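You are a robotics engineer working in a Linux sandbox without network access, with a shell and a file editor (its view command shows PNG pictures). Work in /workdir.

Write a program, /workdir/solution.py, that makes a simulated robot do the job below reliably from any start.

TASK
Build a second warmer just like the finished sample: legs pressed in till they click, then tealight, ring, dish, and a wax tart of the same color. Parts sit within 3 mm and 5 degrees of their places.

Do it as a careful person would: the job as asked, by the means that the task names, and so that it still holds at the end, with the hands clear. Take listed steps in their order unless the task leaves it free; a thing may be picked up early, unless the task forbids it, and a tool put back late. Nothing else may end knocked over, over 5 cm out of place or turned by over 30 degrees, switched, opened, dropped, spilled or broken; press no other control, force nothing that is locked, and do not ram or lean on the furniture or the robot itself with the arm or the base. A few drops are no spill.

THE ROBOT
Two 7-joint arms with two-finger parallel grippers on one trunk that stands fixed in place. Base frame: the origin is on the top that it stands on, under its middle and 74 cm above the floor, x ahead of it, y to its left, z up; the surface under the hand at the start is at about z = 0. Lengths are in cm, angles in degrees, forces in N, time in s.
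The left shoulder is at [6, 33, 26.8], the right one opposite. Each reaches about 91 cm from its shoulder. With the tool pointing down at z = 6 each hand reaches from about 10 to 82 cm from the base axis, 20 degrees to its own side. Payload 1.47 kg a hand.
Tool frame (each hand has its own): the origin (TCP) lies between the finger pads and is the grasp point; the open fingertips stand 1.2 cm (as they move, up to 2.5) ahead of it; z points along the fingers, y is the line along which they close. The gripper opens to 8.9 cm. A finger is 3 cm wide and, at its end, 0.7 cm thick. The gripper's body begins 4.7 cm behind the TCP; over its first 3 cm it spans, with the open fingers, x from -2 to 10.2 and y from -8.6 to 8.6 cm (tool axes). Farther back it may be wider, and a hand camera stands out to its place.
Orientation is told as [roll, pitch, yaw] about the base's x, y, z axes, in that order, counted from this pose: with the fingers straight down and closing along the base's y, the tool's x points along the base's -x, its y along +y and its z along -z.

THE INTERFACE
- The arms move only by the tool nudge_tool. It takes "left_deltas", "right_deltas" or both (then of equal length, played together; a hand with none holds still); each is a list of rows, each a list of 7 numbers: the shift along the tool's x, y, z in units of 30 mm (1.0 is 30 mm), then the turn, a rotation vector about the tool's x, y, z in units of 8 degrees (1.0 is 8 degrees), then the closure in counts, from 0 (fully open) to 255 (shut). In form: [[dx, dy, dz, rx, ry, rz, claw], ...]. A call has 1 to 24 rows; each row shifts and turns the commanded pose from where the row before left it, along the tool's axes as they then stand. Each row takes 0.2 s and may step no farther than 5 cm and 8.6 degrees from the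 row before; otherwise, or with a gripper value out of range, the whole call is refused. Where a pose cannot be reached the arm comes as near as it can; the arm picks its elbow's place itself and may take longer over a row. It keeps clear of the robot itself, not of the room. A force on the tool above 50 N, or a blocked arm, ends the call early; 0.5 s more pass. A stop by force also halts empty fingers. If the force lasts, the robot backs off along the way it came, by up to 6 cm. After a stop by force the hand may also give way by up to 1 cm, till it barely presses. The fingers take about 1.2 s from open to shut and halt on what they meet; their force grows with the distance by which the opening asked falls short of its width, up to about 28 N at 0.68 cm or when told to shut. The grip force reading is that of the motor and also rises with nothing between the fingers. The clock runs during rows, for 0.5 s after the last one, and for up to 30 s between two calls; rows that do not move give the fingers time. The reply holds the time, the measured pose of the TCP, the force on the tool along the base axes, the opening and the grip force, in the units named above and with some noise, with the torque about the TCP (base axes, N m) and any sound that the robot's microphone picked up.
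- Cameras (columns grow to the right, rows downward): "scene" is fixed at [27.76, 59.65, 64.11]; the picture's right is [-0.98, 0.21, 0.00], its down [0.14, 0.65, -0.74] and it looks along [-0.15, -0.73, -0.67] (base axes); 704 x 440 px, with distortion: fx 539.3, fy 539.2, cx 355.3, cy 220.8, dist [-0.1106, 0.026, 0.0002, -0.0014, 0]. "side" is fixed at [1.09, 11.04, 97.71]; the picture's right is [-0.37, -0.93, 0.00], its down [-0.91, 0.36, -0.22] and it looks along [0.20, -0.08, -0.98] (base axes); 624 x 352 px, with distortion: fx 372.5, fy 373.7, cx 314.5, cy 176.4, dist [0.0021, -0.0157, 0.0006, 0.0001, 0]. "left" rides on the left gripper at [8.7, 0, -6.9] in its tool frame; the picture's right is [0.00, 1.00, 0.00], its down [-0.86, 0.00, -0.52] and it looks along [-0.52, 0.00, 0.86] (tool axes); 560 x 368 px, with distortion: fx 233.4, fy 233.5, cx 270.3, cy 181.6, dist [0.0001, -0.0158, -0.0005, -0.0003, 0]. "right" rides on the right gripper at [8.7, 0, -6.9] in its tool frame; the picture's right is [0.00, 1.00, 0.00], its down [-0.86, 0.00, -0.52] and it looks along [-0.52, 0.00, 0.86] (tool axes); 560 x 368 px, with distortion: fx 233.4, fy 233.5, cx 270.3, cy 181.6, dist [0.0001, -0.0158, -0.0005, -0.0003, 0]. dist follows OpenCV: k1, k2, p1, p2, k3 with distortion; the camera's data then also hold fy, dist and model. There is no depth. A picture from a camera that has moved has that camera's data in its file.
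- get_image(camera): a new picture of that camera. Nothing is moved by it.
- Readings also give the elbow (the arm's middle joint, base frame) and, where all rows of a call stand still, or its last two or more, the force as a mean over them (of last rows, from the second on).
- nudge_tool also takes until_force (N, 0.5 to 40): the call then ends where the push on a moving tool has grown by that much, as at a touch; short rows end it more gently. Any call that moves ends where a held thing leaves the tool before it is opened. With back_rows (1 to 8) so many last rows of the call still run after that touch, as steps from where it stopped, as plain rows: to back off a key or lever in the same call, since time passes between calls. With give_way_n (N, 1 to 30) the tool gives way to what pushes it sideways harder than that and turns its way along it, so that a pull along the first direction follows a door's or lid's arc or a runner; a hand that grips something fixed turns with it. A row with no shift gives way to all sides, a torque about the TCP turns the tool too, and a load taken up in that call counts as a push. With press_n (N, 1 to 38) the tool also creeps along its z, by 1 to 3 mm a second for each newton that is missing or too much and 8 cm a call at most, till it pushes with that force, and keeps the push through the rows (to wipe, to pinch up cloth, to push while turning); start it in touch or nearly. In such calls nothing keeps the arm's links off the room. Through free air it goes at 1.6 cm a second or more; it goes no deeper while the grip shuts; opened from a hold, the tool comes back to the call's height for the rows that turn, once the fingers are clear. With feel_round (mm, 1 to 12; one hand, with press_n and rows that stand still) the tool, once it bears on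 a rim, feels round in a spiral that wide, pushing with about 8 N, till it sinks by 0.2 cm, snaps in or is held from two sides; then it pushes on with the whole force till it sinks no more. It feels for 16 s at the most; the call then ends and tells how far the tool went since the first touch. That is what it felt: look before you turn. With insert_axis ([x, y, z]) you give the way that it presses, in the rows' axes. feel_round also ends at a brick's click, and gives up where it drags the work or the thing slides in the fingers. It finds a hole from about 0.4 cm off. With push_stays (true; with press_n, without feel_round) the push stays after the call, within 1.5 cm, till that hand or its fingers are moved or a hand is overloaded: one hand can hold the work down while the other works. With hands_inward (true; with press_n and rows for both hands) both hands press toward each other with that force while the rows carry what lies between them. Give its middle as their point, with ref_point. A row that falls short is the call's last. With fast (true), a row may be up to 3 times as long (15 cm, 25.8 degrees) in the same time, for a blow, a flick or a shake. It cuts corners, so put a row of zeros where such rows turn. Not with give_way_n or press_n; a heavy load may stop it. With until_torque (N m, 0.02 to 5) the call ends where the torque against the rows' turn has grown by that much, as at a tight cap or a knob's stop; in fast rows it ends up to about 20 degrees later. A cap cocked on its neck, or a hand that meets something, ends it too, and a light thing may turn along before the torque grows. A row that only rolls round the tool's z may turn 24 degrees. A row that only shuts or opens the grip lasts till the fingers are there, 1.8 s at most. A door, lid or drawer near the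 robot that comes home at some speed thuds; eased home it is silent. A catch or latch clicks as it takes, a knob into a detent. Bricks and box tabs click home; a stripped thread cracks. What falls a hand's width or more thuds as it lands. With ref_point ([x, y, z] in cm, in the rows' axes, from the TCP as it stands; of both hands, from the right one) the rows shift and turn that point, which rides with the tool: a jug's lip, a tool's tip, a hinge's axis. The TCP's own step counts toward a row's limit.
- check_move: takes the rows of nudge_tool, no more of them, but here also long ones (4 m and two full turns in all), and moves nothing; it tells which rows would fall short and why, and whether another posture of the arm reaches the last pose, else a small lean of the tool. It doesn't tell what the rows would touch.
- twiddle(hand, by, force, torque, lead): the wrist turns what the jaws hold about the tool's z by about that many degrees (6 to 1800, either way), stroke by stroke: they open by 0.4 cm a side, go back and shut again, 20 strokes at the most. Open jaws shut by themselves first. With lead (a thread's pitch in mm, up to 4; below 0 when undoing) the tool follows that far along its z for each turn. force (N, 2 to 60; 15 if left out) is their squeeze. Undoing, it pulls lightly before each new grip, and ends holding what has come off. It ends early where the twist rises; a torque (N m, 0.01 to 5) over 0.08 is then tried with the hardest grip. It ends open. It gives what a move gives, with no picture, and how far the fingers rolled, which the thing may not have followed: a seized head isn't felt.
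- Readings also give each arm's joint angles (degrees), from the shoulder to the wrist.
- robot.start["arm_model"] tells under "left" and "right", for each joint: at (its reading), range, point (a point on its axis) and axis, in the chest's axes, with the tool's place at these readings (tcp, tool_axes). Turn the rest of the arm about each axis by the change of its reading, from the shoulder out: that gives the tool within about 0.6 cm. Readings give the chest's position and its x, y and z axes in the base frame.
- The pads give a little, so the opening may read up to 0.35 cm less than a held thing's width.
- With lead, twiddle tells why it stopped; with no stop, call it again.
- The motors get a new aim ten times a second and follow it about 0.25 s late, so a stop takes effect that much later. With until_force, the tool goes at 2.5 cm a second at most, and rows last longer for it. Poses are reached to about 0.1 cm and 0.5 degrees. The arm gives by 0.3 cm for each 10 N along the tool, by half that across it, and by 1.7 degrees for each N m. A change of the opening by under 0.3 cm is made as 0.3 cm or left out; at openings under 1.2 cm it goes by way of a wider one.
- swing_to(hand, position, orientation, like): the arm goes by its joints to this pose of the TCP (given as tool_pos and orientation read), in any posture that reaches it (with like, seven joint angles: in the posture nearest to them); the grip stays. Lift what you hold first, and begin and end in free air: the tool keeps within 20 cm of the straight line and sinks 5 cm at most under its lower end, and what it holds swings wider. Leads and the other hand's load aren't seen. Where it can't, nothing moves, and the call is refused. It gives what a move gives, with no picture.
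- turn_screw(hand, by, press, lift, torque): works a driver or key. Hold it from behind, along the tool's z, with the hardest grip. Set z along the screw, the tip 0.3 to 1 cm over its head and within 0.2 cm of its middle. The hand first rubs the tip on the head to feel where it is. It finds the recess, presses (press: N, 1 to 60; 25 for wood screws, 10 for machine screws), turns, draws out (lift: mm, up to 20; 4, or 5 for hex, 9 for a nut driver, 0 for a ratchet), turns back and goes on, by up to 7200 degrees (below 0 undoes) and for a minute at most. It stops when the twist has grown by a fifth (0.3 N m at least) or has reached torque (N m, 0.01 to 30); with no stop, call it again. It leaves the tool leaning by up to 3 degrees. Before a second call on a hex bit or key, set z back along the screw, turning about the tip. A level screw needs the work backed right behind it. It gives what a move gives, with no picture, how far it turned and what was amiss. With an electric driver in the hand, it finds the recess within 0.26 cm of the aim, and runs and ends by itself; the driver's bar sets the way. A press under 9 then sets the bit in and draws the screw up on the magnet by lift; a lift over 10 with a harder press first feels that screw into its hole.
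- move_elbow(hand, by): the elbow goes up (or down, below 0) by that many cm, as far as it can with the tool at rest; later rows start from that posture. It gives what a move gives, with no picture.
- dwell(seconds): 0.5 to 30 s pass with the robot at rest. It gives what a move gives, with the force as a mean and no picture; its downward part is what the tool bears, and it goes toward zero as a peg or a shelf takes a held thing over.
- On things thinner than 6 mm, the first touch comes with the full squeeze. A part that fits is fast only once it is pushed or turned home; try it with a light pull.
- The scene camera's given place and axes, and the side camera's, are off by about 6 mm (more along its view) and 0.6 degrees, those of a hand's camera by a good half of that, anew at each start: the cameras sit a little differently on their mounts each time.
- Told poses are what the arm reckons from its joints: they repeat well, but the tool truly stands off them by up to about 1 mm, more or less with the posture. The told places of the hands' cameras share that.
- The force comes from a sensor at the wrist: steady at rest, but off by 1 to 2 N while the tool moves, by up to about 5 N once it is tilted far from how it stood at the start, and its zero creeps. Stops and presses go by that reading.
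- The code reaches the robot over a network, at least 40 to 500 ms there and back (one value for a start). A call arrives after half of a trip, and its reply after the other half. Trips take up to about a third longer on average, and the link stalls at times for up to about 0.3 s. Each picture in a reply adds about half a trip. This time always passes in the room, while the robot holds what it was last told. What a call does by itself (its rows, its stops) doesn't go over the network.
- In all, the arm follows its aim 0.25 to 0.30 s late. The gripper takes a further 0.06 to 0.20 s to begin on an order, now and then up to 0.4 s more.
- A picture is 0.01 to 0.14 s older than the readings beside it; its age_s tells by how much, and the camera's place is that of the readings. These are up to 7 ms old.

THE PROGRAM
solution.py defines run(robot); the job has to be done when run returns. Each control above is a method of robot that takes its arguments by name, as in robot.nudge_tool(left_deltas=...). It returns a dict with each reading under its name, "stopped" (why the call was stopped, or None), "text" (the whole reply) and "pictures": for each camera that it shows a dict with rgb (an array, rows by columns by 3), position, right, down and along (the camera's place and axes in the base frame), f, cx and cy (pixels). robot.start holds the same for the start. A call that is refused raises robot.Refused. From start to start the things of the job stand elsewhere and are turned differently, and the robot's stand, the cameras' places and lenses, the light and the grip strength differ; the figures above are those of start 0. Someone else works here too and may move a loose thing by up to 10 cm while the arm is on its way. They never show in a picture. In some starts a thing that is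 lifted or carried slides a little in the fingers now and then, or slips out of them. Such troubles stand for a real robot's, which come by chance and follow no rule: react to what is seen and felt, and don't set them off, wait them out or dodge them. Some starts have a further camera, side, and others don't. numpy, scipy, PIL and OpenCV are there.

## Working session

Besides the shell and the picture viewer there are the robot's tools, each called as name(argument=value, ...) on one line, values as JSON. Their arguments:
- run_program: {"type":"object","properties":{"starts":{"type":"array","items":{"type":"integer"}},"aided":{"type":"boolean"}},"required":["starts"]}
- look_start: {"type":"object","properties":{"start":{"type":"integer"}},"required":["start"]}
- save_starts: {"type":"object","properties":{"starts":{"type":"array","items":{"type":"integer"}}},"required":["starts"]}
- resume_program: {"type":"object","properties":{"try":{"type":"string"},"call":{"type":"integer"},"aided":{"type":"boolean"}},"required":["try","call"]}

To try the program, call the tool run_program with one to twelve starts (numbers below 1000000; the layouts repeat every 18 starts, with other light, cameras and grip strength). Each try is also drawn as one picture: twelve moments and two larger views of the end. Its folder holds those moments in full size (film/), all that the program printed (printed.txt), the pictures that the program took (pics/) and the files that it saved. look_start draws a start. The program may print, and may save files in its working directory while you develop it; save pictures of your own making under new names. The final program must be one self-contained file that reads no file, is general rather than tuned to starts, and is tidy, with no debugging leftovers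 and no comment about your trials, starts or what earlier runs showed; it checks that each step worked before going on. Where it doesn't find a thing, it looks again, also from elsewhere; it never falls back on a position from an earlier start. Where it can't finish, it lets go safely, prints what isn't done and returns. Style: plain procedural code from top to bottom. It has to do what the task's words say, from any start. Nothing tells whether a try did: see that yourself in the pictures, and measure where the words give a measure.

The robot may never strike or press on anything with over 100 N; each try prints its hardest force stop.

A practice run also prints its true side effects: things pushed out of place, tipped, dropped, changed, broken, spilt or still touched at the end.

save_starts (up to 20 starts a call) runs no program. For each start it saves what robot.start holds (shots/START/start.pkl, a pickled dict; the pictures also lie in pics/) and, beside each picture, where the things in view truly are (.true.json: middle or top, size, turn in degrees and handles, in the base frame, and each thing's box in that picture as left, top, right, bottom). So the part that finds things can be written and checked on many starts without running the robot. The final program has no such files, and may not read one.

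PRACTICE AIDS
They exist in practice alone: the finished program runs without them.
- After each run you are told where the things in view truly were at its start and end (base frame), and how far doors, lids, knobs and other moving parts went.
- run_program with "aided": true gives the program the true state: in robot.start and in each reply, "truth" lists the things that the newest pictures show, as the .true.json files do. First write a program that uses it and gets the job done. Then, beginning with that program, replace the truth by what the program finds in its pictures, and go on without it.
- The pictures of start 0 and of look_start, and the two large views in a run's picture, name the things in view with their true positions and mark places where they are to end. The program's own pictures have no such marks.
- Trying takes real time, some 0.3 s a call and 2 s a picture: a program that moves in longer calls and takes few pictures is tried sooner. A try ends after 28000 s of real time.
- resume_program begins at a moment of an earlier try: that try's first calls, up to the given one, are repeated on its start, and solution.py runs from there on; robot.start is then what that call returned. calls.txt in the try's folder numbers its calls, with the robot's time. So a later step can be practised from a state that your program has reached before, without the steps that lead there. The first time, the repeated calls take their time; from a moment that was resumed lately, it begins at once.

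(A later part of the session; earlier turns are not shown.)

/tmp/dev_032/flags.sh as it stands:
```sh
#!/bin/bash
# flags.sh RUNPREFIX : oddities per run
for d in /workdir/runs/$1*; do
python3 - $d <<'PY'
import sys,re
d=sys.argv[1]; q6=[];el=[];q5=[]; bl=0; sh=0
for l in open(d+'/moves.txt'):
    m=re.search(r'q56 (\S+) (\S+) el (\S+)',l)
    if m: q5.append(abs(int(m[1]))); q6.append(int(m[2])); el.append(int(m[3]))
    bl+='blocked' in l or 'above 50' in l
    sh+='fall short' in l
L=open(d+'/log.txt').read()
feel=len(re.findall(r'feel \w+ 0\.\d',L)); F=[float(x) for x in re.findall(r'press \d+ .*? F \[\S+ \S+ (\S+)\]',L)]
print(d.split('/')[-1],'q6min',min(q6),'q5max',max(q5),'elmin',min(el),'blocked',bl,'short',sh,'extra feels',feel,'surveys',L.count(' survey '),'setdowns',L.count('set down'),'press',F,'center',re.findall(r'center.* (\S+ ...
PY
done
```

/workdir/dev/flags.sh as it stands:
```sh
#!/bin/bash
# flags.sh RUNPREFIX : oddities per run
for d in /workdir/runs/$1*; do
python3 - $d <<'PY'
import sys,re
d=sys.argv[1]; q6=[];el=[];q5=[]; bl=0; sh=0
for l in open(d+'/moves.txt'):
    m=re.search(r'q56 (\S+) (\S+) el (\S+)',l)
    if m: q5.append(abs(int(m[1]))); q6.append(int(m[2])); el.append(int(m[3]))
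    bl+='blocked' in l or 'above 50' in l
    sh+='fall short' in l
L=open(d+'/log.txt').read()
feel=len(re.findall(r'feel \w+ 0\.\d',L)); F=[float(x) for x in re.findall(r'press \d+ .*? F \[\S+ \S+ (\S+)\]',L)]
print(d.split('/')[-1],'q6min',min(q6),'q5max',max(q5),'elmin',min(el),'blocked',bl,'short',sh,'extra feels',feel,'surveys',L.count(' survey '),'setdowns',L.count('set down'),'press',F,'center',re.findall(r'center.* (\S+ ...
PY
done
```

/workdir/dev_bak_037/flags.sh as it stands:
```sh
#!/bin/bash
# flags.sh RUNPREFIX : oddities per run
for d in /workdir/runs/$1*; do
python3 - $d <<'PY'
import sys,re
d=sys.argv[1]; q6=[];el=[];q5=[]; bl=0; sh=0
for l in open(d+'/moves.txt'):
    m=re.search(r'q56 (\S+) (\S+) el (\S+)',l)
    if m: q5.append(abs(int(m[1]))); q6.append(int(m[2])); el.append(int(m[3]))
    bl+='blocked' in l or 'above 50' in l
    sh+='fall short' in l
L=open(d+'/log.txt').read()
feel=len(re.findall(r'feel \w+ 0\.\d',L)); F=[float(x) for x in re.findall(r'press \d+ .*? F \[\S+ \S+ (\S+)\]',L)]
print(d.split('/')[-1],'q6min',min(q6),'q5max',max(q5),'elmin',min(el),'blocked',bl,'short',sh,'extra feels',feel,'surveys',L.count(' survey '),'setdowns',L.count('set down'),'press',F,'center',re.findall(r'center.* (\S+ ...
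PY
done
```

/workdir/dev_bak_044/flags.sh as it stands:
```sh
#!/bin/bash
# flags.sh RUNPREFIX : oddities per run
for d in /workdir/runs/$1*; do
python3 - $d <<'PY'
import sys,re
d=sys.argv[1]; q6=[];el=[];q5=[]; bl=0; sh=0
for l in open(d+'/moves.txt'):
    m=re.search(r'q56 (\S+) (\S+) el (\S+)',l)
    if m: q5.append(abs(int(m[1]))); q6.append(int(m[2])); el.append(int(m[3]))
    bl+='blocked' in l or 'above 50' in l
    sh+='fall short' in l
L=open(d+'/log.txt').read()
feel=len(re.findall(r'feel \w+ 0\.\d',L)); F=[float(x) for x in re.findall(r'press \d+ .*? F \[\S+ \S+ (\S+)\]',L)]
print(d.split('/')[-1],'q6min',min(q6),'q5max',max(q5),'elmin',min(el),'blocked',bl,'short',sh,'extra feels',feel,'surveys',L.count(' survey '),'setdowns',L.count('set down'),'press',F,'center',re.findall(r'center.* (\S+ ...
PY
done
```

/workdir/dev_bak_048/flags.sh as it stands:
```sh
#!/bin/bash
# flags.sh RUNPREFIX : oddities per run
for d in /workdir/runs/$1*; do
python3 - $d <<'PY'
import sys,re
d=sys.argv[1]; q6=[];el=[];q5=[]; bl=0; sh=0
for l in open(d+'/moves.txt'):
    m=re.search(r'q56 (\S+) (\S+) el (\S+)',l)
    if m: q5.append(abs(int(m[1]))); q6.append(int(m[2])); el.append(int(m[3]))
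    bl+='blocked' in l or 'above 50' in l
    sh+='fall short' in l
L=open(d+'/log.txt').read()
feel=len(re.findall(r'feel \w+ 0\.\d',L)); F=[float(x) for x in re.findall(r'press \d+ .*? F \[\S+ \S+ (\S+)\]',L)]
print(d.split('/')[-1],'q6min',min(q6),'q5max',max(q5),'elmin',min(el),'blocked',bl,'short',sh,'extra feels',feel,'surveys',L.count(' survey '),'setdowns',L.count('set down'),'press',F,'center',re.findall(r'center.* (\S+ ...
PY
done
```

```bash
cd /workdir; bash dev/flags.sh 050; for s in 158 159 160 161 162 165 156; do echo "== $s"; grep -B2 -A2 "Setback" runs/050_start$s/log.txt | cut -c1-150; done; grep -A2 -B2 Setback runs/049_start148/log.txt | cut -c1-150
```

```text
050_start156 q6min 28 q5max 88 elmin 14 blocked 0 short 18 extra feels 0 surveys 1 setdowns 0 press [18.1, 16.6, 25.1] center ['0.15', '0.02']
050_start157 q6min 33 q5max 74 elmin 33 blocked 0 short 5 extra feels 0 surveys 1 setdowns 0 press [18.0, 14.8, 17.6] center ['0.20', '0.04']
050_start158 q6min 30 q5max 62 elmin 39 blocked 0 short 6 extra feels 0 surveys 1 setdowns 0 press [13.7, 22.9, 16.9] center ['0.06']
050_start159 q6min 23 q5max 90 elmin 25 blocked 0 short 35 extra feels 0 surveys 1 setdowns 1 press [20.4, 18.1, 26.1, 25.0] center ['0.11']
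050_start160 q6min 24 q5max 63 elmin 31 blocked 0 short 0 extra feels 0 surveys 1 setdowns 0 press [23.3, 13.4, 19.8] center ['0.01']
050_start161 q6min 40 q5max 83 elmin 24 blocked 0 short 5 extra feels 1 surveys 1 setdowns 0 press [20.2, 19.0, 18.5] center ['0.10']
050_start162 q6min 24 q5max 66 elmin 21 blocked 0 short 78 extra feels 0 surveys 1 setdowns 1 press [17.0, 19.2, 15.8] center ['0.04']
050_start163 q6min 25 q5max 34 elmin 39 blocked 0 short 21 extra feels 0 surveys 1 setdowns 1 press [20.1, 18.3, 18.3] center ['0.15', '0.04']
050_start164 q6min 17 q5max 54 elmin 38 blocked 0 short 1 extra feels 0 surveys 1 setdowns 1 press [20.9, 20.0, 26.3, 16.7] center ['0.26', '0.14', '0.06']
050_start165 q6min 0 q5max 58 elmin 39 blocked 0 short 11 extra feels 2 surveys 1 setdowns 1 press [12.8, 11.8, 22.7] center ['0.21', '0.18', '0.07']
050_start166 q6min 28 q5max 82 elmin 32 blocked 0 short 3 extra feels 0 surveys 1 setdowns 0 press [17.3, 21.3, 25.8, 17.8] center ['0.14']
050_start167 q6min 23 q5max 71 elmin 37 blocked 0 short 1 extra feels 2 surveys 1 setdowns 1 press [19.8, 20.7, 18.3] center ['0.05']
== 158
480 #38 grip tart right cost 0.17 yaw -105.00 lean 0.00 crowd 0.01 at [0.00 0.00 3.31] True 
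481 #39 pregrasp tart 0.75 [43.04 7.25 0.00] 
491 #39 PRINT Setback: the fingers did not close on the tart. 
499 #40 recognize tart 0.04 [35.32 20.04 0.00] 
499 #40 recognize tart 0.03 [32.87 16.46 0.00] 
== 159
439 #34 grip ring right cost 6.86 yaw -167.07 lean 8.85 crowd 2.88 at [2.81 -1.63 2.65] True 
440 #35 pregrasp ring 0.84 [28.46 -36.18 0.65] 
452 #35 PRINT Setback: the fingers did not close on the ring. 
462 #36 recognize ring 0.89 [28.35 -35.86 0.69] 
469 #36 grip ring right cost 7.59 yaw -107.80 lean 8.70 crowd 3.96 at [-0.00 -3.25 2.65] True 
== 160
345 #34 grip dish right cost 0.50 yaw -225.00 lean 0.00 crowd 0.06 at [0.40 -0.00 3.77] True 
346 #35 pregrasp dish 0.94 [22.92 -52.98 0.00] 
354 #35 PRINT Setback: the fingers did not close on the dish. 
360 #36 recognize dish 0.85 [16.77 -46.79 0.00] 
364 #36 grip dish right cost 3.52 yaw -225.00 lean 15.00 crowd 0.68 at [-0.04 -0.00 3.69] True 
== 161
459 #38 grip tart right cost 0.66 yaw -75.00 lean 0.00 crowd 0.00 at [0.00 0.00 3.31] True 
460 #39 pregrasp tart 0.84 [29.91 3.05 0.00] 
469 #39 PRINT Setback: the fingers did not close on the tart. 
480 #41 recognize tart 0.76 [26.60 -3.11 0.00] 
488 #41 grip tart right cost 0.67 yaw -75.00 lean 0.00 crowd 0.00 at [0.00 0.00 3.31] True 
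== 162
295 #26 grip tealight right cost 2.00 yaw -150.00 lean 0.00 crowd 0.02 at [0.40 -0.00 3.57] True 
296 #27 pregrasp tealight 0.79 [10.34 1.01 0.00] 
304 #27 PRINT Setback: the fingers did not close on the tealight. 
312 #28 recognize tealight 0.84 [13.24 -5.58 0.00] 
316 #28 grip tealight right cost 0.88 yaw -195.00 lean 0.00 crowd 0.10 at [0.40 -0.00 3.57] True 
--
414 #36 grip dish right cost 9.28 yaw -225.00 lean 30.00 crowd 0.31 at [0.48 -0.00 3.48] True 
415 #37 pregrasp dish 0.94 [19.81 -37.26 0.00] 
427 #37 PRINT Setback: the dish slipped out of the fingers. 
464 #41 dropped dish 0.86 rival 0.12 0.00 [0.00 0.00 1.00] [19.82 -37.14 1.30] 
475 #41 grip dish right cost 9.12 yaw -225.00 lean 30.00 crowd 0.11 at [0.48 -0.00 3.48] True 
== 165
326 #26 grip tealight right cost 2.50 yaw -105.00 lean 0.00 crowd 0.00 at [0.40 -0.00 3.57] True 
327 #27 pregrasp tealight 0.72 [12.16 -13.41 0.00] 
337 #27 PRINT Setback: the fingers did not close on the tealight. 
345 #28 recognize tealight 0.89 [5.65 -12.03 0.00] 
351 #28 grip tealight right cost 2.89 yaw -120.00 lean 0.00 crowd 0.02 at [0.40 -0.00 3.57] True 
== 156
467 #34 grip dish right cost 2.76 yaw -240.00 lean 15.00 crowd 0.11 at [-0.04 -0.00 3.69] True 
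468 #35 pregrasp dish 0.92 [14.94 -49.09 0.00] 
481 #35 PRINT Setback: the dish slipped out of the fingers. 
523 #39 dropped dish 0.90 rival 0.13 0.00 [0.00 0.00 1.00] [14.79 -49.09 1.30] 
529 #39 grip dish right cost 2.75 yaw -255.00 lean 15.00 crowd 0.00 at [-0.04 -0.00 3.69] True 
451 #34 grip dish right cost 0.17 yaw -210.00 lean 0.00 crowd 0.00 at [0.40 -0.00 3.77] True 
452 #35 pregrasp dish 0.85 [53.52 -70.43 0.00] 
462 #35 PRINT Setback: the fingers did not close on the dish. 
469 #36 recognize dish 0.82 [47.85 -69.29 0.00] 
475 #36 grip dish right cost 0.41 yaw -210.00 lean 0.00 crowd 0.23 at [0.40 -0.00 3.77] True 
```

View /workdir/runs/050_start162/film.png

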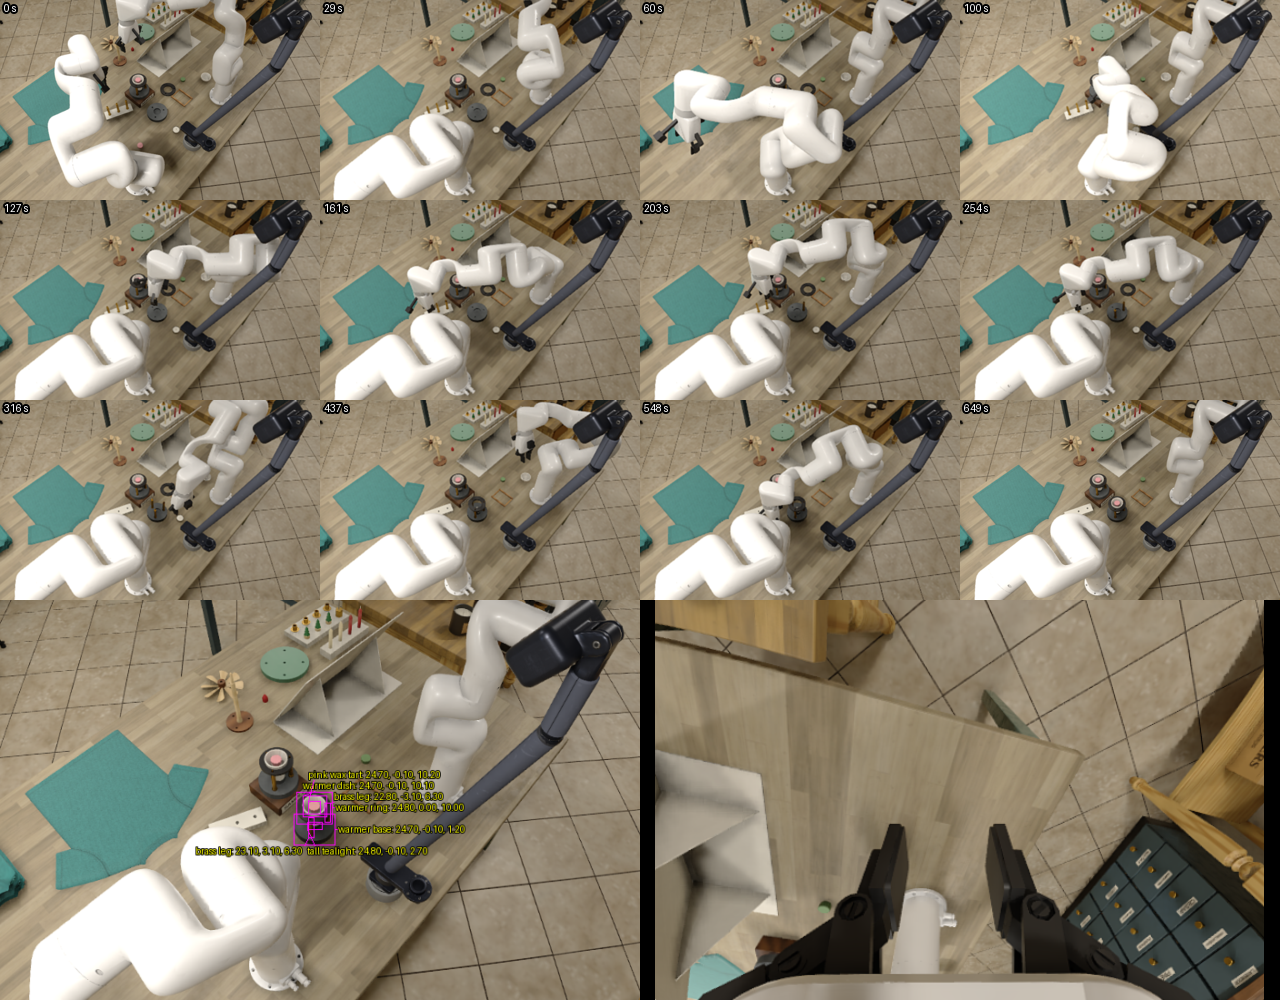

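```bash
cd /workdir && awk '$1>436 && $1<482' runs/050_start159/moves.txt | grep -v check | cut -c1-200; sed -n '/#33/,/#40/p' runs/050_start159/log.txt | cut -c1-160 | head -20; echo; grep -v check runs/050_start156/moves.txt | awk '{for(i=1;i<=NF;i++) if($i=="el" && $(i+1)<30) print}' | cut -c1-200; echo;  grep -v check runs/050_start162/moves.txt | awk '{for(i=1;i<=NF;i++) if($i=="el" && $(i+1)<28) print}' | cut -c1-200 | head
```

```text
436.6 right 3 {} [28.1, -40.46, 15.74] [-4.9, 7.6, -167.4] F [0.3, 0.5, -0.6] w 4.0 q56 -56 95 el 27  
439.4 right 2 {'until_force': 7} [28.07, -40.45, 10.49] [-4.8, 7.4, -167.5] F [-0.1, 0.2, -0.2] w 4.0 q56 -68 91 el 26  
440.2 right 1 {} [28.07, -40.44, 10.47] [-4.8, 7.3, -167.5] F [-0.3, 0.4, -0.3] w 4.0 q56 -68 91 el 26  
443.1 right 3 {'until_force': 6} [28.61, -39.92, 5.54] [-4.6, 6.8, -168.0] F [0.0, 0.7, -0.2] w 4.0 q56 -82 85 el 26  
444.6 right 4 {'until_force': 5} [28.82, -39.69, 3.58] [-4.6, 6.9, -168.0] F [0.1, 0.7, -0.5] w 4.0 q56 -87 84 el 26  
446.5 right 6 {'until_force': 4} [28.9, -39.56, 3.02] [-4.6, 6.9, -168.0] F [0.0, 1.1, -0.5] w 4.0 q56 -89 83 el 26  
452.1 right 1 {} [28.9, -39.6, 3.04] [-4.9, 7.3, -168.0] F [0.1, 1.0, 0.6] w 3.08 q56 -89 82 el 26  
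453.2 right 1 {} [28.9, -39.6, 3.04] [-4.9, 7.3, -168.0] F [-0.3, 0.8, 0.0] w 3.88 q56 -89 82 el 26  
454.7 right 4 {} [28.86, -39.64, 8.08] [-4.9, 7.3, -168.0] F [0.2, 0.9, -0.8] w 3.88 q56 -75 88 el 26  
459.4 right 4 {} [31.06, -36.15, 15.85] [0.2, 0.1, -179.8] F [0.2, 0.7, -0.3] w 3.88 q56 -52 87 el 38  
462.3 right 1 {'until_force': 7} [31.13, -36.27, 12.31] [0.2, 0.1, -179.8] F [0.6, 0.3, -0.1] w 3.88 q56 -59 82 el 38  
466.0 right 11 {} [30.37, -37.87, 15.79] [4.1, 7.7, -107.0] F [0.2, 0.8, -0.6] w 3.88 q56 -61 98 el 26  
468.6 right 2 {'until_force': 7} [30.38, -38.01, 10.97] [4.0, 7.7, -107.1] F [0.2, 0.5, -0.4] w 3.88 q56 -70 92 el 26  
469.4 right 1 {} [30.39, -37.96, 10.96] [4.0, 7.6, -107.1] F [0.0, 0.4, -0.1] w 3.88 q56 -70 92 el 26  
472.4 right 3 {'until_force': 6} [30.83, -37.41, 5.96] [4.3, 7.6, -107.5] F [-0.2, 0.8, -0.5] w 3.88 q56 -84 87 el 25  
473.8 right 4 {'until_force': 5} [31.15, -37.18, 4.09] [4.3, 7.6, -107.5] F [0.1, 0.6, -0.5] w 3.88 q56 -89 86 el 25  
475.7 right 6 {'until_force': 4} [31.19, -37.19, 3.5] [4.3, 7.6, -107.5] F [0.0, 0.3, -0.5] w 3.88 q56 -90 85 el 25  
477.2 right 1 {} [31.19, -37.21, 3.54] [4.3, 7.5, -107.0] F [0.5, 0.2, 1.0] w 2.44 q56 -90 85 el 25  
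478.4 right 3 {} [31.17, -37.13, 6.49] [4.4, 7.6, -107.0] F [0.2, 0.7, -1.3] w 2.44 q56 -82 88 el 25  
481.2 right 9 {} [23.13, -20.21, 21.89] [-0.2, 0.0, -82.7] F [0.7, 0.6, -1.6] w 2.44 q56 -36 92 el 39  
430 #33 work 0.88 [19.89 -20.61 0.04] 97.02 
430 #33 seated tealight 0.81 [0.02 0.07 0.00] 2.05 [19.92 -20.54 1.69] 
435 #34 recognize ring 0.90 [28.46 -36.21 0.70] 
439 #34 grip ring right cost 6.86 yaw -167.07 lean 8.85 crowd 2.88 at [2.81 -1.63 2.65] True 
440 #35 pregrasp ring 0.84 [28.46 -36.18 0.65] 
452 #35 PRINT Setback: the fingers did not close on the ring. 
462 #36 recognize ring 0.89 [28.35 -35.86 0.69] 
469 #36 grip ring right cost 7.59 yaw -107.80 lean 8.70 crowd 3.96 at [-0.00 -3.25 2.65] True 
469 #37 pregrasp ring 0.85 [28.36 -35.88 0.64] 
482 #38 load ring 0.91 [0.01 -0.12 0.09] in tool [-0.06 -3.31 2.61] [19.95 -20.75 19.22] 
482 #38 work 0.90 [19.90 -20.65 -0.04] 97.18 
491 #38 feel ring 0 0 left 0.04 True off [0.01 0.00] 
499 #39 work 0.68 [19.88 -20.67 -0.13] 97.06 
499 #39 seated ring 0.85 [0.02 -0.01 0.05] 0.78 [19.90 -20.68 9.53] 
506 #40 recognize dish 0.95 [20.31 -58.66 0.00] 

458.9 right 9 {} [16.05, -51.6, 15.35] [0.1, -0.1, 119.8] F [0.4, 0.0, -0.3] w 4.52 q56 -55 101 el 29  
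460.7 right 1 {'until_force': 7} [16.08, -51.65, 13.2] [0.0, -0.2, 119.8] F [0.2, 0.0, 0.0] w 4.52 q56 -60 102 el 27  
466.7 right 2 {'until_force': 7} [15.89, -50.66, 10.97] [0.3, -15.0, 120.0] F [0.8, -0.4, 0.4] w 7.33 q56 -58 106 el 29  
467.8 right 1 {} [15.89, -50.66, 10.99] [0.3, -14.9, 120.0] F [0.7, -0.4, 0.4] w 7.33 q56 -58 106 el 29  
471.6 right 3 {'until_force': 6} [15.3, -49.64, 6.11] [0.0, -15.0, 120.1] F [0.6, -0.8, 0.1] w 7.33 q56 -68 103 el 27  
473.3 right 4 {'until_force': 5} [15.03, -49.18, 4.23] [-0.1, -15.0, 120.1] F [0.8, -0.3, 0.1] w 7.33 q56 -72 102 el 26  
475.5 right 6 {'until_force': 4} [14.96, -49.15, 3.65] [0.0, -15.0, 120.1] F [0.7, 0.1, -0.1] w 7.33 q56 -74 102 el 26  
477.7 right 1 {} [14.91, -49.1, 3.67] [0.0, -14.9, 120.1] F [0.7, -0.4, 0.5] w 5.96 q56 -74 102 el 26  
479.3 right 3 {} [14.9, -49.07, 6.73] [0.0, -14.9, 120.1] F [1.0, -0.3, -0.6] w 5.96 q56 -66 104 el 27  
480.7 right 22 {} [14.92, -49.11, 7.17] [0.0, -14.8, 120.1] F [0.9, -0.5, 0.4] w 0.0 q56 -65 104 el 27  stopped in row 1 (right hand): the held thing left the tool; the commanded pose is now the measu
482.4 right 1 {} [14.92, -49.11, 7.15] [0.0, -14.9, 120.1] F [1.0, -0.4, 0.1] w 3.2 q56 -65 104 el 27  
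484.3 right 4 {} [14.94, -49.07, 12.21] [0.0, -14.9, 120.1] F [0.7, -0.4, 0.4] w 3.2 q56 -54 107 el 29  
488.1 right 3 {} [16.31, -51.42, 15.83] [-0.2, 0.0, 120.1] F [0.7, 0.0, -0.3] w 3.2 q56 -55 105 el 27  
490.1 right 1 {'until_force': 7} [16.22, -51.38, 13.28] [-0.2, 0.0, 120.1] F [0.1, 0.0, -0.3] w 3.2 q56 -60 103 el 26  
523.2 right 2 {'until_force': 7} [14.82, -52.74, 9.74] [-0.2, -15.0, 90.1] F [0.2, -0.8, -0.1] w 3.2 q56 -60 100 el 28  
529.3 right 2 {'until_force': 7} [15.31, -50.91, 10.97] [0.1, -15.0, 104.9] F [0.7, -0.6, 0.2] w 7.33 q56 -57 104 el 28  
530.4 right 1 {} [15.31, -50.89, 10.95] [0.1, -14.9, 104.9] F [0.9, 0.0, 0.1] w 7.33 q56 -57 104 el 28  
534.0 right 3 {'until_force': 6} [14.89, -49.63, 6.1] [0.1, -15.0, 104.9] F [0.3, -0.7, 0.3] w 7.33 q56 -67 101 el 27  
535.8 right 4 {'until_force': 5} [14.83, -49.18, 4.35] [0.0, -15.0, 104.9] F [0.7, -0.6, 0.0] w 7.33 q56 -75 111 el 20  
538.2 right 7 {'until_force': 4} [14.74, -49.07, 3.7] [0.0, -14.9, 104.9] F [0.9, -0.4, 0.3] w 7.33 q56 -80 122 el 14  
540.5 right 1 {} [14.74, -49.07, 3.72] [0.0, -14.9, 104.9] F [0.5, -0.5, 0.3] w 5.96 q56 -80 122 el 14  
542.0 right 3 {} [14.72, -49.05, 6.72] [0.1, -14.9, 104.9] F [0.7, 0.0, -0.8] w 5.96 q56 -70 118 el 17  
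597.8 right 3 {'until_force': 6} [54.39, -6.15, 5.78] [0.1, 0.1, -60.0] F [0.1, -0.3, -0.2] w 4.55 q56 -85 90 el 29  
599.6 right 4 {'until_force': 5} [54.39, -6.1, 3.87] [0.1, 0.1, -60.0] F [0.0, 0.0, 0.2] w 4.55 q56 -87 90 el 28  
601.8 right 6 {'until_force': 4} [54.44, -6.11, 3.35] [0.1, 0.1, -60.0] F [0.1, -0.3, -0.3] w 4.55 q56 -87 89 el 28  
603.5 right 1 {} [54.44, -6.08, 3.36] [-0.2, 0.0, -60.0] F [0.2, -0.3, 0.1] w 3.01 q56 -87 89 el 28  
605.0 right 2 {} [54.4, -6.14, 6.33] [-0.2, -0.1, -60.0] F [-0.1, -0.2, 0.0] w 3.01 q56 -85 92 el 29  

463.6 right 2 {'until_force': 7} [21.07, -40.76, 9.77] [0.1, -15.1, 104.9] F [0.1, 0.3, 0.2] w 3.2 q56 -60 108 el 21  
472.3 right 7 {} [22.88, -40.13, 15.89] [0.4, -30.0, 135.0] F [0.5, 0.3, -0.2] w 7.32 q56 -42 114 el 27  
475.3 right 2 {'until_force': 7} [22.82, -40.11, 9.95] [-0.1, -30.0, 135.1] F [0.5, 0.6, 0.2] w 7.32 q56 -53 110 el 25  
476.2 right 1 {} [22.84, -40.12, 9.97] [-0.1, -30.0, 135.1] F [0.7, 0.6, 0.3] w 7.32 q56 -53 110 el 25  
479.1 right 3 {'until_force': 6} [21.02, -38.41, 5.69] [-0.1, -30.0, 135.1] F [0.6, 0.3, 0.1] w 7.32 q56 -61 108 el 23  
480.6 right 4 {'until_force': 5} [20.35, -37.7, 4.01] [-0.1, -30.0, 135.1] F [0.6, 0.4, 0.2] w 7.32 q56 -65 108 el 22  
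482.7 right 7 {'until_force': 4} [20.13, -37.44, 3.51] [-0.1, -30.0, 135.1] F [0.7, 0.2, 0.3] w 7.32 q56 -66 107 el 22  
484.7 right 1 {} [20.14, -37.45, 3.53] [-0.1, -30.0, 135.1] F [0.9, 0.3, 0.8] w 5.8 q56 -66 107 el 22  
486.0 right 3 {} [20.12, -37.48, 6.53] [-0.1, -29.9, 135.1] F [0.4, 0.5, -0.4] w 5.8 q56 -59 109 el 23  
```

run_program(starts=[168,169,170,171,172,173,174,175,176,177,178,179])

```text
start 168: the program ran to its end; ended at 500 s after 391 calls; force stops 0; side effects: none; picture: runs/051_start168/film.png
truly, at the start (base frame, cm): warmer base middle [16.9, -6.2, 1.2], turned 153.0 degrees; tall tealight middle [12.7, 17.7, 1.1], turned 4.0 degrees; warmer ring middle [27.9, -23.1, 1.4], turned 174.0 degrees; warmer dish middle [31.5, -46.9, 1.3], turned 176.0 degrees; pink wax tart middle [19.8, 20.6, 0.9], turned 132.0 degrees; brass leg middle [31.5, 14.1, 5.9], turned -59.0 degrees; brass leg middle [34.0, 9.8, 5.9], turned -59.0 degrees; brass leg middle [36.6, 5.5, 5.9], turned -59.0 degrees; leg block middle [34.0, 9.8, 1.0], turned -59.0 degrees; sample warmer middle [45.0, -7.0, 7.7], turned -90.0 degrees; green wax tart middle [34.0, -32.0, 0.9], turned -90.0 degrees; ring rest middle [23.3, -24.2, 0.5], turned -86.0 degrees; leaflet middle [55.6, -45.0, 13.3], turned 90.0 degrees; teal party t-shirt middle [76.4, 28.0, 0.2], its own corners (two of the hem, then the upper outer ends) [[99.5, 44.7, 0.2], [99.5, 11.4, 0.2], [64.9, 2.8, 0.3], [64.9, 53.2, 0.3]], the middle of its top edge [56.1, 28.0, 0.2], 100% lying open
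truly, at the end (base frame, cm): warmer base middle [16.9, -6.2, 1.2], turned 154.0 degrees; tall tealight middle [16.9, -6.3, 2.7], turned 158.0 degrees; warmer ring middle [16.8, -6.2, 10.0], turned -86.0 degrees; warmer dish middle [16.9, -6.2, 10.1], turned -14.0 degrees; pink wax tart middle [16.9, -6.1, 10.2], turned 111.0 degrees; brass leg middle [15.3, -9.5, 6.3], turned -45.0 degrees; brass leg middle [20.5, -6.0, 6.3], turned -100.0 degrees; brass leg middle [14.9, -3.2, 6.3], turned 20.0 degrees
The warmer is built.

start 169: the program ran to its end; ended at 517 s after 348 calls; force stops 0; side effects: none; picture: runs/051_start169/film.png
truly, at the start (base frame, cm): warmer base middle [30.2, -13.8, 1.2], turned -88.0 degrees; tall tealight middle [9.3, 9.0, 1.1], turned -33.0 degrees; warmer ring middle [35.5, -32.8, 1.4], turned 84.0 degrees; warmer dish middle [25.9, -47.6, 1.3], turned -96.0 degrees; pink wax tart middle [41.3, -6.2, 0.9], turned -91.0 degrees; brass leg middle [31.1, 10.6, 5.9], turned -94.0 degrees; brass leg middle [30.8, 5.6, 5.9], turned -94.0 degrees; brass leg middle [30.4, 0.6, 5.9], turned -94.0 degrees; leg block middle [30.8, 5.6, 1.0], turned -94.0 degrees; sample warmer middle [45.0, -17.0, 7.7], turned -90.0 degrees; green wax tart middle [34.0, -42.0, 0.9], turned -90.0 degrees; ring rest middle [31.6, -31.0, 0.5], turned -106.0 degrees; leaflet middle [55.6, -55.0, 13.3], turned 90.0 degrees; teal party t-shirt middle [76.4, 18.0, 0.2], its own corners (two of the hem, then the upper outer ends) [[99.5, 34.7, 0.2], [99.5, 1.4, 0.2], [64.9, -7.2, 0.3], [64.9, 43.2, 0.3]], the middle of its top edge [56.1, 18.0, 0.2], 100% lying open
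truly, at the end (base frame, cm): warmer base middle [30.2, -13.7, 1.2], turned -89.0 degrees; tall tealight middle [30.3, -13.7, 2.7], turned 163.0 degrees; warmer ring middle [30.2, -13.8, 10.0], turned 152.0 degrees; warmer dish middle [30.2, -13.7, 10.1], turned -65.0 degrees; pink wax tart middle [30.2, -13.8, 10.2], turned -149.0 degrees; brass leg middle [28.3, -10.7, 6.3], turned -122.0 degrees; brass leg middle [28.5, -16.9, 6.3], turned -107.0 degrees; brass leg middle [33.8, -13.7, 6.3], turned 6.0 degrees
The warmer is built.

start 170: the program ran to its end; ended at 599 s after 387 calls; force stops 0; side effects: none; picture: runs/051_start170/film.png
truly, at the start (base frame, cm): warmer base middle [16.5, -3.7, 1.2], turned -40.0 degrees; tall tealight middle [13.8, 11.5, 1.1], turned -139.0 degrees; warmer ring middle [27.1, -21.0, 1.4], turned 50.0 degrees; warmer dish middle [10.5, -19.3, 1.3], turned 126.0 degrees; pink wax tart middle [31.4, 26.8, 0.9], turned -143.0 degrees; brass leg middle [44.5, 15.8, 5.9], turned -102.0 degrees; brass leg middle [43.4, 10.9, 5.9], turned -102.0 degrees; brass leg middle [42.4, 6.0, 5.9], turned -102.0 degrees; sample warmer middle [45.0, -7.0, 7.7], turned -90.0 degrees; ring rest middle [26.5, -22.0, 0.5], turned -90.0 degrees; green wax tart middle [34.0, -32.0, 0.9], turned -90.0 degrees; leg block middle [43.4, 10.9, 1.0], turned -102.0 degrees; leaflet middle [55.6, -45.0, 13.3], turned 90.0 degrees; carousel turntable middle [73.0, -17.0, 10.3], turned 90.0 degrees
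truly, at the end (base frame, cm): warmer base middle [16.5, -3.7, 1.2], turned -40.0 degrees; tall tealight middle [16.5, -3.8, 2.7], turned -103.0 degrees; warmer ring middle [16.5, -3.6, 10.0], turned 80.0 degrees; warmer dish middle [16.5, -3.6, 10.1], turned 25.0 degrees; pink wax tart middle [16.5, -3.5, 10.2], turned 159.0 degrees; brass leg middle [12.9, -3.1, 6.3], turned -172.0 degrees; brass leg middle [17.7, -7.1, 6.3], turned -112.0 degrees; brass leg middle [18.8, -0.9, 6.3], turned -81.0 degrees
The warmer is built.

start 171: the program ran to its end; ended at 580 s after 471 calls; force stops 0; side effects: none; picture: runs/051_start171/film.png
truly, at the start (base frame, cm): warmer base middle [19.1, 4.6, 1.2], turned -39.0 degrees; tall tealight middle [46.2, 10.4, 1.1], turned 165.0 degrees; warmer ring middle [19.3, -13.5, 1.0], turned 46.0 degrees; warmer dish middle [17.4, -29.9, 1.3], turned -34.0 degrees; pink wax tart middle [24.1, 16.6, 0.9], turned -165.0 degrees; brass leg middle [34.7, 20.4, 5.9], turned -96.0 degrees; brass leg middle [34.1, 15.5, 5.9], turned -96.0 degrees; brass leg middle [33.6, 10.5, 5.9], turned -96.0 degrees; sample warmer middle [45.0, -2.0, 7.7], turned -90.0 degrees; ring rest middle [26.5, -17.0, 0.5], turned -90.0 degrees; leg block middle [34.1, 15.5, 1.0], turned -96.0 degrees; green wax tart middle [34.0, -27.0, 0.9], turned -90.0 degrees; carousel turntable middle [73.0, -12.0, 10.3], turned 90.0 degrees; leaflet middle [55.6, -40.0, 13.3], turned 90.0 degrees
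truly, at the end (base frame, cm): warmer base middle [12.7, -2.2, 1.2], turned -32.0 degrees; tall tealight middle [12.8, -2.1, 2.7], turned 38.0 degrees; warmer ring middle [12.8, -2.2, 10.0], turned 88.0 degrees; warmer dish middle [12.7, -2.3, 10.1], turned -76.0 degrees; pink wax tart middle [12.7, -2.2, 10.2], turned 164.0 degrees; brass leg middle [9.1, -2.1, 6.3], turned -167.0 degrees; brass leg middle [14.6, 0.9, 6.3], turned -11.0 degrees; brass leg middle [14.4, -5.3, 6.3], turned -96.0 degrees
Setback: the views of the base do not agree.
Setback: the leg did not go into its seat.
The warmer is built.

start 172: the program ran to its end; ended at 1967 s after 1139 calls; force stops 0; side effects: none; picture: runs/051_start172/film.png
truly, at the start (base frame, cm): warmer base middle [22.7, -28.5, 1.2], turned 145.0 degrees; tall tealight middle [25.1, 7.9, 1.1], turned 4.0 degrees; warmer ring middle [14.9, -14.9, 0.4], turned 88.0 degrees; warmer dish middle [9.9, 9.1, 1.3], turned -162.0 degrees; pink wax tart middle [18.9, 18.7, 0.9], turned -1.0 degrees; brass leg middle [37.6, 31.1, 5.9], turned -101.0 degrees; brass leg middle [36.6, 26.2, 5.9], turned -101.0 degrees; brass leg middle [35.6, 21.3, 5.9], turned -101.0 degrees; sample warmer middle [45.0, 3.0, 7.7], turned -90.0 degrees; leaflet middle [55.6, -35.0, 13.3], turned 90.0 degrees; leg block middle [36.6, 26.2, 1.0], turned -101.0 degrees; green wax tart middle [34.0, -22.0, 0.9], turned -90.0 degrees; ring rest middle [26.5, -12.0, 0.5], turned -90.0 degrees; carousel turntable middle [73.0, -7.0, 10.3], turned 90.0 degrees
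truly, at the end (base frame, cm): warmer base middle [22.8, -28.5, 1.2], turned 144.0 degrees; tall tealight middle [22.8, -28.5, 2.7], turned -34.0 degrees; warmer ring middle [22.9, -28.5, 10.0], turned 144.0 degrees; warmer dish middle [22.9, -28.4, 10.1], turned -93.0 degrees; pink wax tart middle [22.9, -28.3, 10.2], turned -37.0 degrees; brass leg middle [20.7, -31.4, 6.3], turned -96.0 degrees; brass leg middle [21.3, -25.2, 6.3], turned -88.0 degrees; brass leg middle [26.4, -28.8, 6.3], turned -81.0 degrees
Setback: the leg slipped out of the fingers.
Setback: the right arm fell short of its goal.
Setback: the right arm fell short of its goal.
Setback: the leg slipped out of the fingers.
Setback: the leg slipped out of the fingers.
Setback: the tealight could not be brought to the warmer.
Setback: the tealight could not be brought to the warmer.
Setback: the tealight could not be brought to the warmer.
Setback: the tealight could not be brought to the warmer.
Setback: the tealight could not be brought to the warmer.
The warmer is built.

start 173: the program ran to its end; ended at 431 s after 331 calls; force stops 0; side effects: none; picture: runs/051_start173/film.png
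truly, at the start (base frame, cm): warmer base middle [24.2, -8.1, 1.2], turned 5.0 degrees; tall tealight middle [24.8, 5.4, 1.1], turned -36.0 degrees; warmer ring middle [38.1, -26.7, 0.4], turned 52.0 degrees; warmer dish middle [23.6, -46.9, 1.3], turned 127.0 degrees; pink wax tart middle [52.5, 12.6, 0.9], turned -79.0 degrees; brass leg middle [33.1, 16.3, 5.9], turned -79.0 degrees; brass leg middle [34.0, 11.4, 5.9], turned -79.0 degrees; brass leg middle [35.0, 6.5, 5.9], turned -79.0 degrees; sample warmer middle [45.0, -12.0, 7.7], turned -90.0 degrees; leg block middle [34.0, 11.4, 1.0], turned -79.0 degrees; ring rest middle [26.5, -27.0, 0.5], turned -90.0 degrees; green wax tart middle [34.0, -37.0, 0.9], turned -90.0 degrees; leaflet middle [55.6, -50.0, 13.3], turned 90.0 degrees; carousel turntable middle [73.0, -22.0, 10.3], turned 90.0 degrees
truly, at the end (base frame, cm): warmer base middle [24.2, -8.1, 1.2], turned 5.0 degrees; tall tealight middle [24.3, -8.1, 2.7], turned -15.0 degrees; warmer ring middle [24.2, -8.2, 10.0], turned 125.0 degrees; warmer dish middle [24.3, -8.2, 10.1], turned -107.0 degrees; pink wax tart middle [24.3, -8.2, 10.2], turned 135.0 degrees; brass leg middle [23.9, -4.5, 6.3], turned -43.0 degrees; brass leg middle [21.3, -10.2, 6.3], turned -133.0 degrees; brass leg middle [27.5, -9.6, 6.3], turned -119.0 degrees
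The warmer is built.

start 174: the program ran to its end; ended at 675 s after 443 calls; force stops 0; side effects: none; picture: runs/051_start174/film.png
truly, at the start (base frame, cm): warmer base middle [16.9, -15.2, 1.2], turned 12.0 degrees; tall tealight middle [21.3, 2.8, 1.1], turned 84.0 degrees; warmer ring middle [22.6, -30.3, 1.1], turned 53.0 degrees; warmer dish middle [14.9, -49.0, 1.3], turned 7.0 degrees; pink wax tart middle [54.4, -6.0, 0.9], turned -179.0 degrees; brass leg middle [32.6, 4.2, 5.9], turned -73.0 degrees; brass leg middle [34.1, -0.6, 5.9], turned -73.0 degrees; brass leg middle [35.6, -5.3, 5.9], turned -73.0 degrees; sample warmer middle [45.0, -17.0, 7.7], turned -90.0 degrees; leg block middle [34.1, -0.6, 1.0], turned -73.0 degrees; green wax tart middle [34.0, -42.0, 0.9], turned -90.0 degrees; ring rest middle [26.5, -32.0, 0.5], turned -90.0 degrees; leaflet middle [55.6, -55.0, 13.3], turned 90.0 degrees; carousel turntable middle [73.0, -27.0, 10.3], turned 90.0 degrees; teal party t-shirt middle [76.4, 18.0, 0.2], its own corners (two of the hem, then the upper outer ends) [[99.5, 34.7, 0.2], [99.5, 1.4, 0.2], [64.9, -7.2, 0.3], [64.9, 43.2, 0.3]], the middle of its top edge [56.1, 18.0, 0.2], 100% lying open
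truly, at the end (base frame, cm): warmer base middle [17.0, -15.2, 1.2], turned 12.0 degrees; tall tealight middle [17.0, -15.2, 2.7], turned 126.0 degrees; warmer ring middle [17.0, -15.2, 10.0], turned 132.0 degrees; warmer dish middle [17.0, -15.1, 10.1], turned 80.0 degrees; pink wax tart middle [17.0, -15.1, 10.2], turned 130.0 degrees; brass leg middle [20.4, -16.3, 6.3], turned -61.0 degrees; brass leg middle [14.3, -17.7, 6.3], turned -91.0 degrees; brass leg middle [16.2, -11.7, 6.3], turned -105.0 degrees
Setback: the dish slipped out of the fingers.
The warmer is built.

start 175: the program ran to its end; ended at 557 s after 354 calls; force stops 0; side effects: none; picture: runs/051_start175/film.png
truly, at the start (base frame, cm): warmer base middle [17.0, -2.4, 1.2], turned 124.0 degrees; tall tealight middle [27.6, 11.8, 1.1], turned 169.0 degrees; warmer ring middle [20.9, -23.3, 1.4], turned 92.0 degrees; warmer dish middle [24.2, -38.7, 1.3], turned 100.0 degrees; pink wax tart middle [21.3, -13.5, 0.9], turned -163.0 degrees; brass leg middle [42.0, 14.0, 5.9], turned -93.0 degrees; brass leg middle [41.7, 9.0, 5.9], turned -93.0 degrees; brass leg middle [41.4, 4.0, 5.9], turned -93.0 degrees; sample warmer middle [45.0, -7.0, 7.7], turned -90.0 degrees; leg block middle [41.7, 9.0, 1.0], turned -93.0 degrees; carousel turntable middle [73.0, -17.0, 10.3], turned 90.0 degrees; green wax tart middle [34.0, -32.0, 0.9], turned -90.0 degrees; leaflet middle [55.6, -45.0, 13.3], turned 90.0 degrees; ring rest middle [17.3, -24.5, 0.5], turned -70.0 degrees; teal party t-shirt middle [76.4, 28.0, 0.2], its own corners (two of the hem, then the upper outer ends) [[99.5, 44.7, 0.2], [99.5, 11.4, 0.2], [64.9, 2.8, 0.3], [64.9, 53.2, 0.3]], the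 middle of its top edge [56.1, 28.0, 0.2], 100% lying open
truly, at the end (base frame, cm): warmer base middle [17.0, -2.4, 1.2], turned 124.0 degrees; tall tealight middle [17.0, -2.4, 2.7], turned -142.0 degrees; warmer ring middle [17.1, -2.4, 10.0], turned 124.0 degrees; warmer dish middle [17.0, -2.5, 10.1], turned 179.0 degrees; pink wax tart middle [17.0, -2.4, 10.2], turned -158.0 degrees; brass leg middle [16.7, 1.2, 6.3], turned -60.0 degrees; brass leg middle [20.2, -4.0, 6.3], turned -103.0 degrees; brass leg middle [14.0, -4.4, 6.3], turned -164.0 degrees
The warmer is built.

start 176: the program ran to its end; ended at 497 s after 339 calls; force stops 0; side effects: none; picture: runs/051_start176/film.png
truly, at the start (base frame, cm): warmer base middle [22.2, -2.1, 1.2], turned -156.0 degrees; tall tealight middle [15.3, 9.6, 1.1], turned 96.0 degrees; warmer ring middle [21.9, -25.1, 1.4], turned 17.0 degrees; warmer dish middle [25.3, -44.4, 1.3], turned -142.0 degrees; pink wax tart middle [43.1, 7.1, 0.9], turned 33.0 degrees; brass leg middle [34.0, 19.1, 5.9], turned -129.0 degrees; brass leg middle [30.8, 15.3, 5.9], turned -129.0 degrees; brass leg middle [27.7, 11.4, 5.9], turned -129.0 degrees; sample warmer middle [45.0, -7.0, 7.7], turned -90.0 degrees; leg block middle [30.8, 15.3, 1.0], turned -129.0 degrees; green wax tart middle [34.0, -32.0, 0.9], turned -90.0 degrees; leaflet middle [55.6, -45.0, 13.3], turned 90.0 degrees; ring rest middle [19.8, -25.1, 0.5], turned -111.0 degrees; carousel turntable middle [73.0, -17.0, 10.3], turned 90.0 degrees; teal party t-shirt middle [76.4, 28.0, 0.2], its own corners (two of the hem, then the upper outer ends) [[99.5, 44.7, 0.2], [99.5, 11.4, 0.2], [64.9, 2.8, 0.3], [64.9, 53.2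, 0.3]], the middle of its top edge [56.1, 28.0, 0.2], 100% lying open
truly, at the end (base frame, cm): warmer base middle [22.2, -2.1, 1.2], turned -157.0 degrees; tall tealight middle [22.3, -2.2, 2.7], turned 118.0 degrees; warmer ring middle [22.2, -2.2, 10.0], turned -37.0 degrees; warmer dish middle [22.2, -2.2, 10.1], turned -59.0 degrees; pink wax tart middle [22.2, -2.1, 10.2], turned 23.0 degrees; brass leg middle [23.6, -5.5, 6.3], turned -77.0 degrees; brass leg middle [24.4, 0.7, 6.3], turned -120.0 degrees; brass leg middle [18.7, -1.7, 6.3], turned -122.0 degrees
The warmer is built.

start 177: the program ran to its end; ended at 709 s after 427 calls; force stops 0; side effects: none; picture: runs/051_start177/film.png
truly, at the start (base frame, cm): warmer base middle [19.8, -20.5, 1.2], turned 8.0 degrees; tall tealight middle [11.6, 13.3, 1.1], turned -83.0 degrees; warmer ring middle [28.4, -36.2, 1.1], turned -18.0 degrees; warmer dish middle [20.3, -58.5, 1.3], turned -158.0 degrees; pink wax tart middle [6.5, -6.3, 0.9], turned 123.0 degrees; brass leg middle [21.9, 3.1, 5.9], turned -100.0 degrees; brass leg middle [21.0, -1.8, 5.9], turned -100.0 degrees; brass leg middle [20.1, -6.8, 5.9], turned -100.0 degrees; leaflet middle [50.6, -60.0, 13.3], turned 90.0 degrees; green wax tart middle [29.0, -47.0, 0.9], turned -90.0 degrees; ring rest middle [33.4, -35.6, 0.5], turned -67.0 degrees; sample warmer middle [40.0, -22.0, 7.7], turned -90.0 degrees; leg block middle [21.0, -1.8, 1.0], turned -100.0 degrees; carousel turntable middle [68.0, -32.0, 10.3], turned 90.0 degrees; cream chime candle middle [69.0, -75.7, 5.8], turned 90.0 degrees
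truly, at the end (base frame, cm): warmer base middle [19.8, -20.6, 1.2], turned 7.0 degrees; tall tealight middle [19.8, -20.6, 2.7], turned -33.0 degrees; warmer ring middle [19.9, -20.6, 10.0], turned 7.0 degrees; warmer dish middle [19.8, -20.6, 10.1], turned 0.0 degrees; pink wax tart middle [19.9, -20.6, 10.2], turned -93.0 degrees; brass leg middle [23.2, -21.9, 6.3], turned -77.0 degrees; brass leg middle [17.0, -22.7, 6.3], turned -19.0 degrees; brass leg middle [19.4, -17.0, 6.3], turned -108.0 degrees
Setback: the fingers did not close on the ring.
Setback: the fingers did not close on the tart.
The warmer is built.

start 178: the program ran to its end; ended at 491 s after 357 calls; force stops 0; side effects: none; picture: runs/051_start178/film.png
truly, at the start (base frame, cm): warmer base middle [16.9, -11.5, 1.2], turned -58.0 degrees; tall tealight middle [24.3, 11.5, 1.1], turned -87.0 degrees; warmer ring middle [24.9, -32.5, 1.4], turned 163.0 degrees; warmer dish middle [22.9, -53.0, 1.3], turned 150.0 degrees; pink wax tart middle [44.2, -2.5, 0.9], turned 167.0 degrees; brass leg middle [30.2, -2.2, 5.9], turned -82.0 degrees; brass leg middle [30.9, -7.2, 5.9], turned -82.0 degrees; brass leg middle [31.6, -12.1, 5.9], turned -82.0 degrees; leaflet middle [55.6, -55.0, 13.3], turned 90.0 degrees; sample warmer middle [45.0, -17.0, 7.7], turned -90.0 degrees; green wax tart middle [34.0, -42.0, 0.9], turned -90.0 degrees; leg block middle [30.9, -7.2, 1.0], turned -82.0 degrees; ring rest middle [21.9, -34.5, 0.5], turned -108.0 degrees; carousel turntable middle [73.0, -27.0, 10.3], turned 90.0 degrees
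truly, at the end (base frame, cm): warmer base middle [16.9, -11.5, 1.2], turned -58.0 degrees; tall tealight middle [16.8, -11.5, 2.7], turned -130.0 degrees; warmer ring middle [16.9, -11.5, 10.0], turned -178.0 degrees; warmer dish middle [16.9, -11.5, 10.1], turned -132.0 degrees; pink wax tart middle [16.9, -11.5, 10.2], turned 154.0 degrees; brass leg middle [17.0, -15.1, 6.3], turned -39.0 degrees; brass leg middle [19.9, -9.6, 6.3], turned -102.0 degrees; brass leg middle [13.7, -9.8, 6.3], turned -98.0 degrees
Setback: the dish slipped out of the fingers.
The warmer is built.

start 179: the program ran to its end; ended at 529 s after 336 calls; force stops 0; side effects: none; picture: runs/051_start179/film.png
truly, at the start (base frame, cm): warmer base middle [28.4, -33.0, 1.2], turned -178.0 degrees; tall tealight middle [14.5, -17.5, 1.1], turned -173.0 degrees; warmer ring middle [62.5, -52.3, 0.4], turned 156.0 degrees; warmer dish middle [38.2, -52.1, 1.3], turned -168.0 degrees; pink wax tart middle [29.9, 3.1, 0.9], turned 136.0 degrees; brass leg middle [29.6, -16.0, 5.9], turned -39.0 degrees; brass leg middle [33.5, -19.2, 5.9], turned -39.0 degrees; brass leg middle [37.4, -22.3, 5.9], turned -39.0 degrees; sample warmer middle [50.9, -15.6, 7.7], turned -45.0 degrees; ring rest middle [48.4, -39.3, 0.5], turned -45.0 degrees; leg block middle [33.5, -19.2, 1.0], turned -39.0 degrees; green wax tart middle [60.8, -41.0, 0.9], turned -45.0 degrees; carousel turntable middle [77.8, -2.8, 10.3], turned 135.0 degrees
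truly, at the end (base frame, cm): warmer base middle [28.4, -33.0, 1.2], turned -179.0 degrees; tall tealight middle [28.4, -33.0, 2.7], turned 157.0 degrees; warmer ring middle [28.4, -33.0, 10.0], turned -59.0 degrees; warmer dish middle [28.4, -33.1, 10.1], turned -107.0 degrees; pink wax tart middle [28.5, -33.1, 10.2], turned 35.0 degrees; brass leg middle [28.5, -36.6, 6.3], turned 21.0 degrees; brass leg middle [25.3, -31.3, 6.3], turned -112.0 degrees; brass leg middle [31.5, -31.2, 6.3], turned -10.0 degrees
The warmer is built.
```

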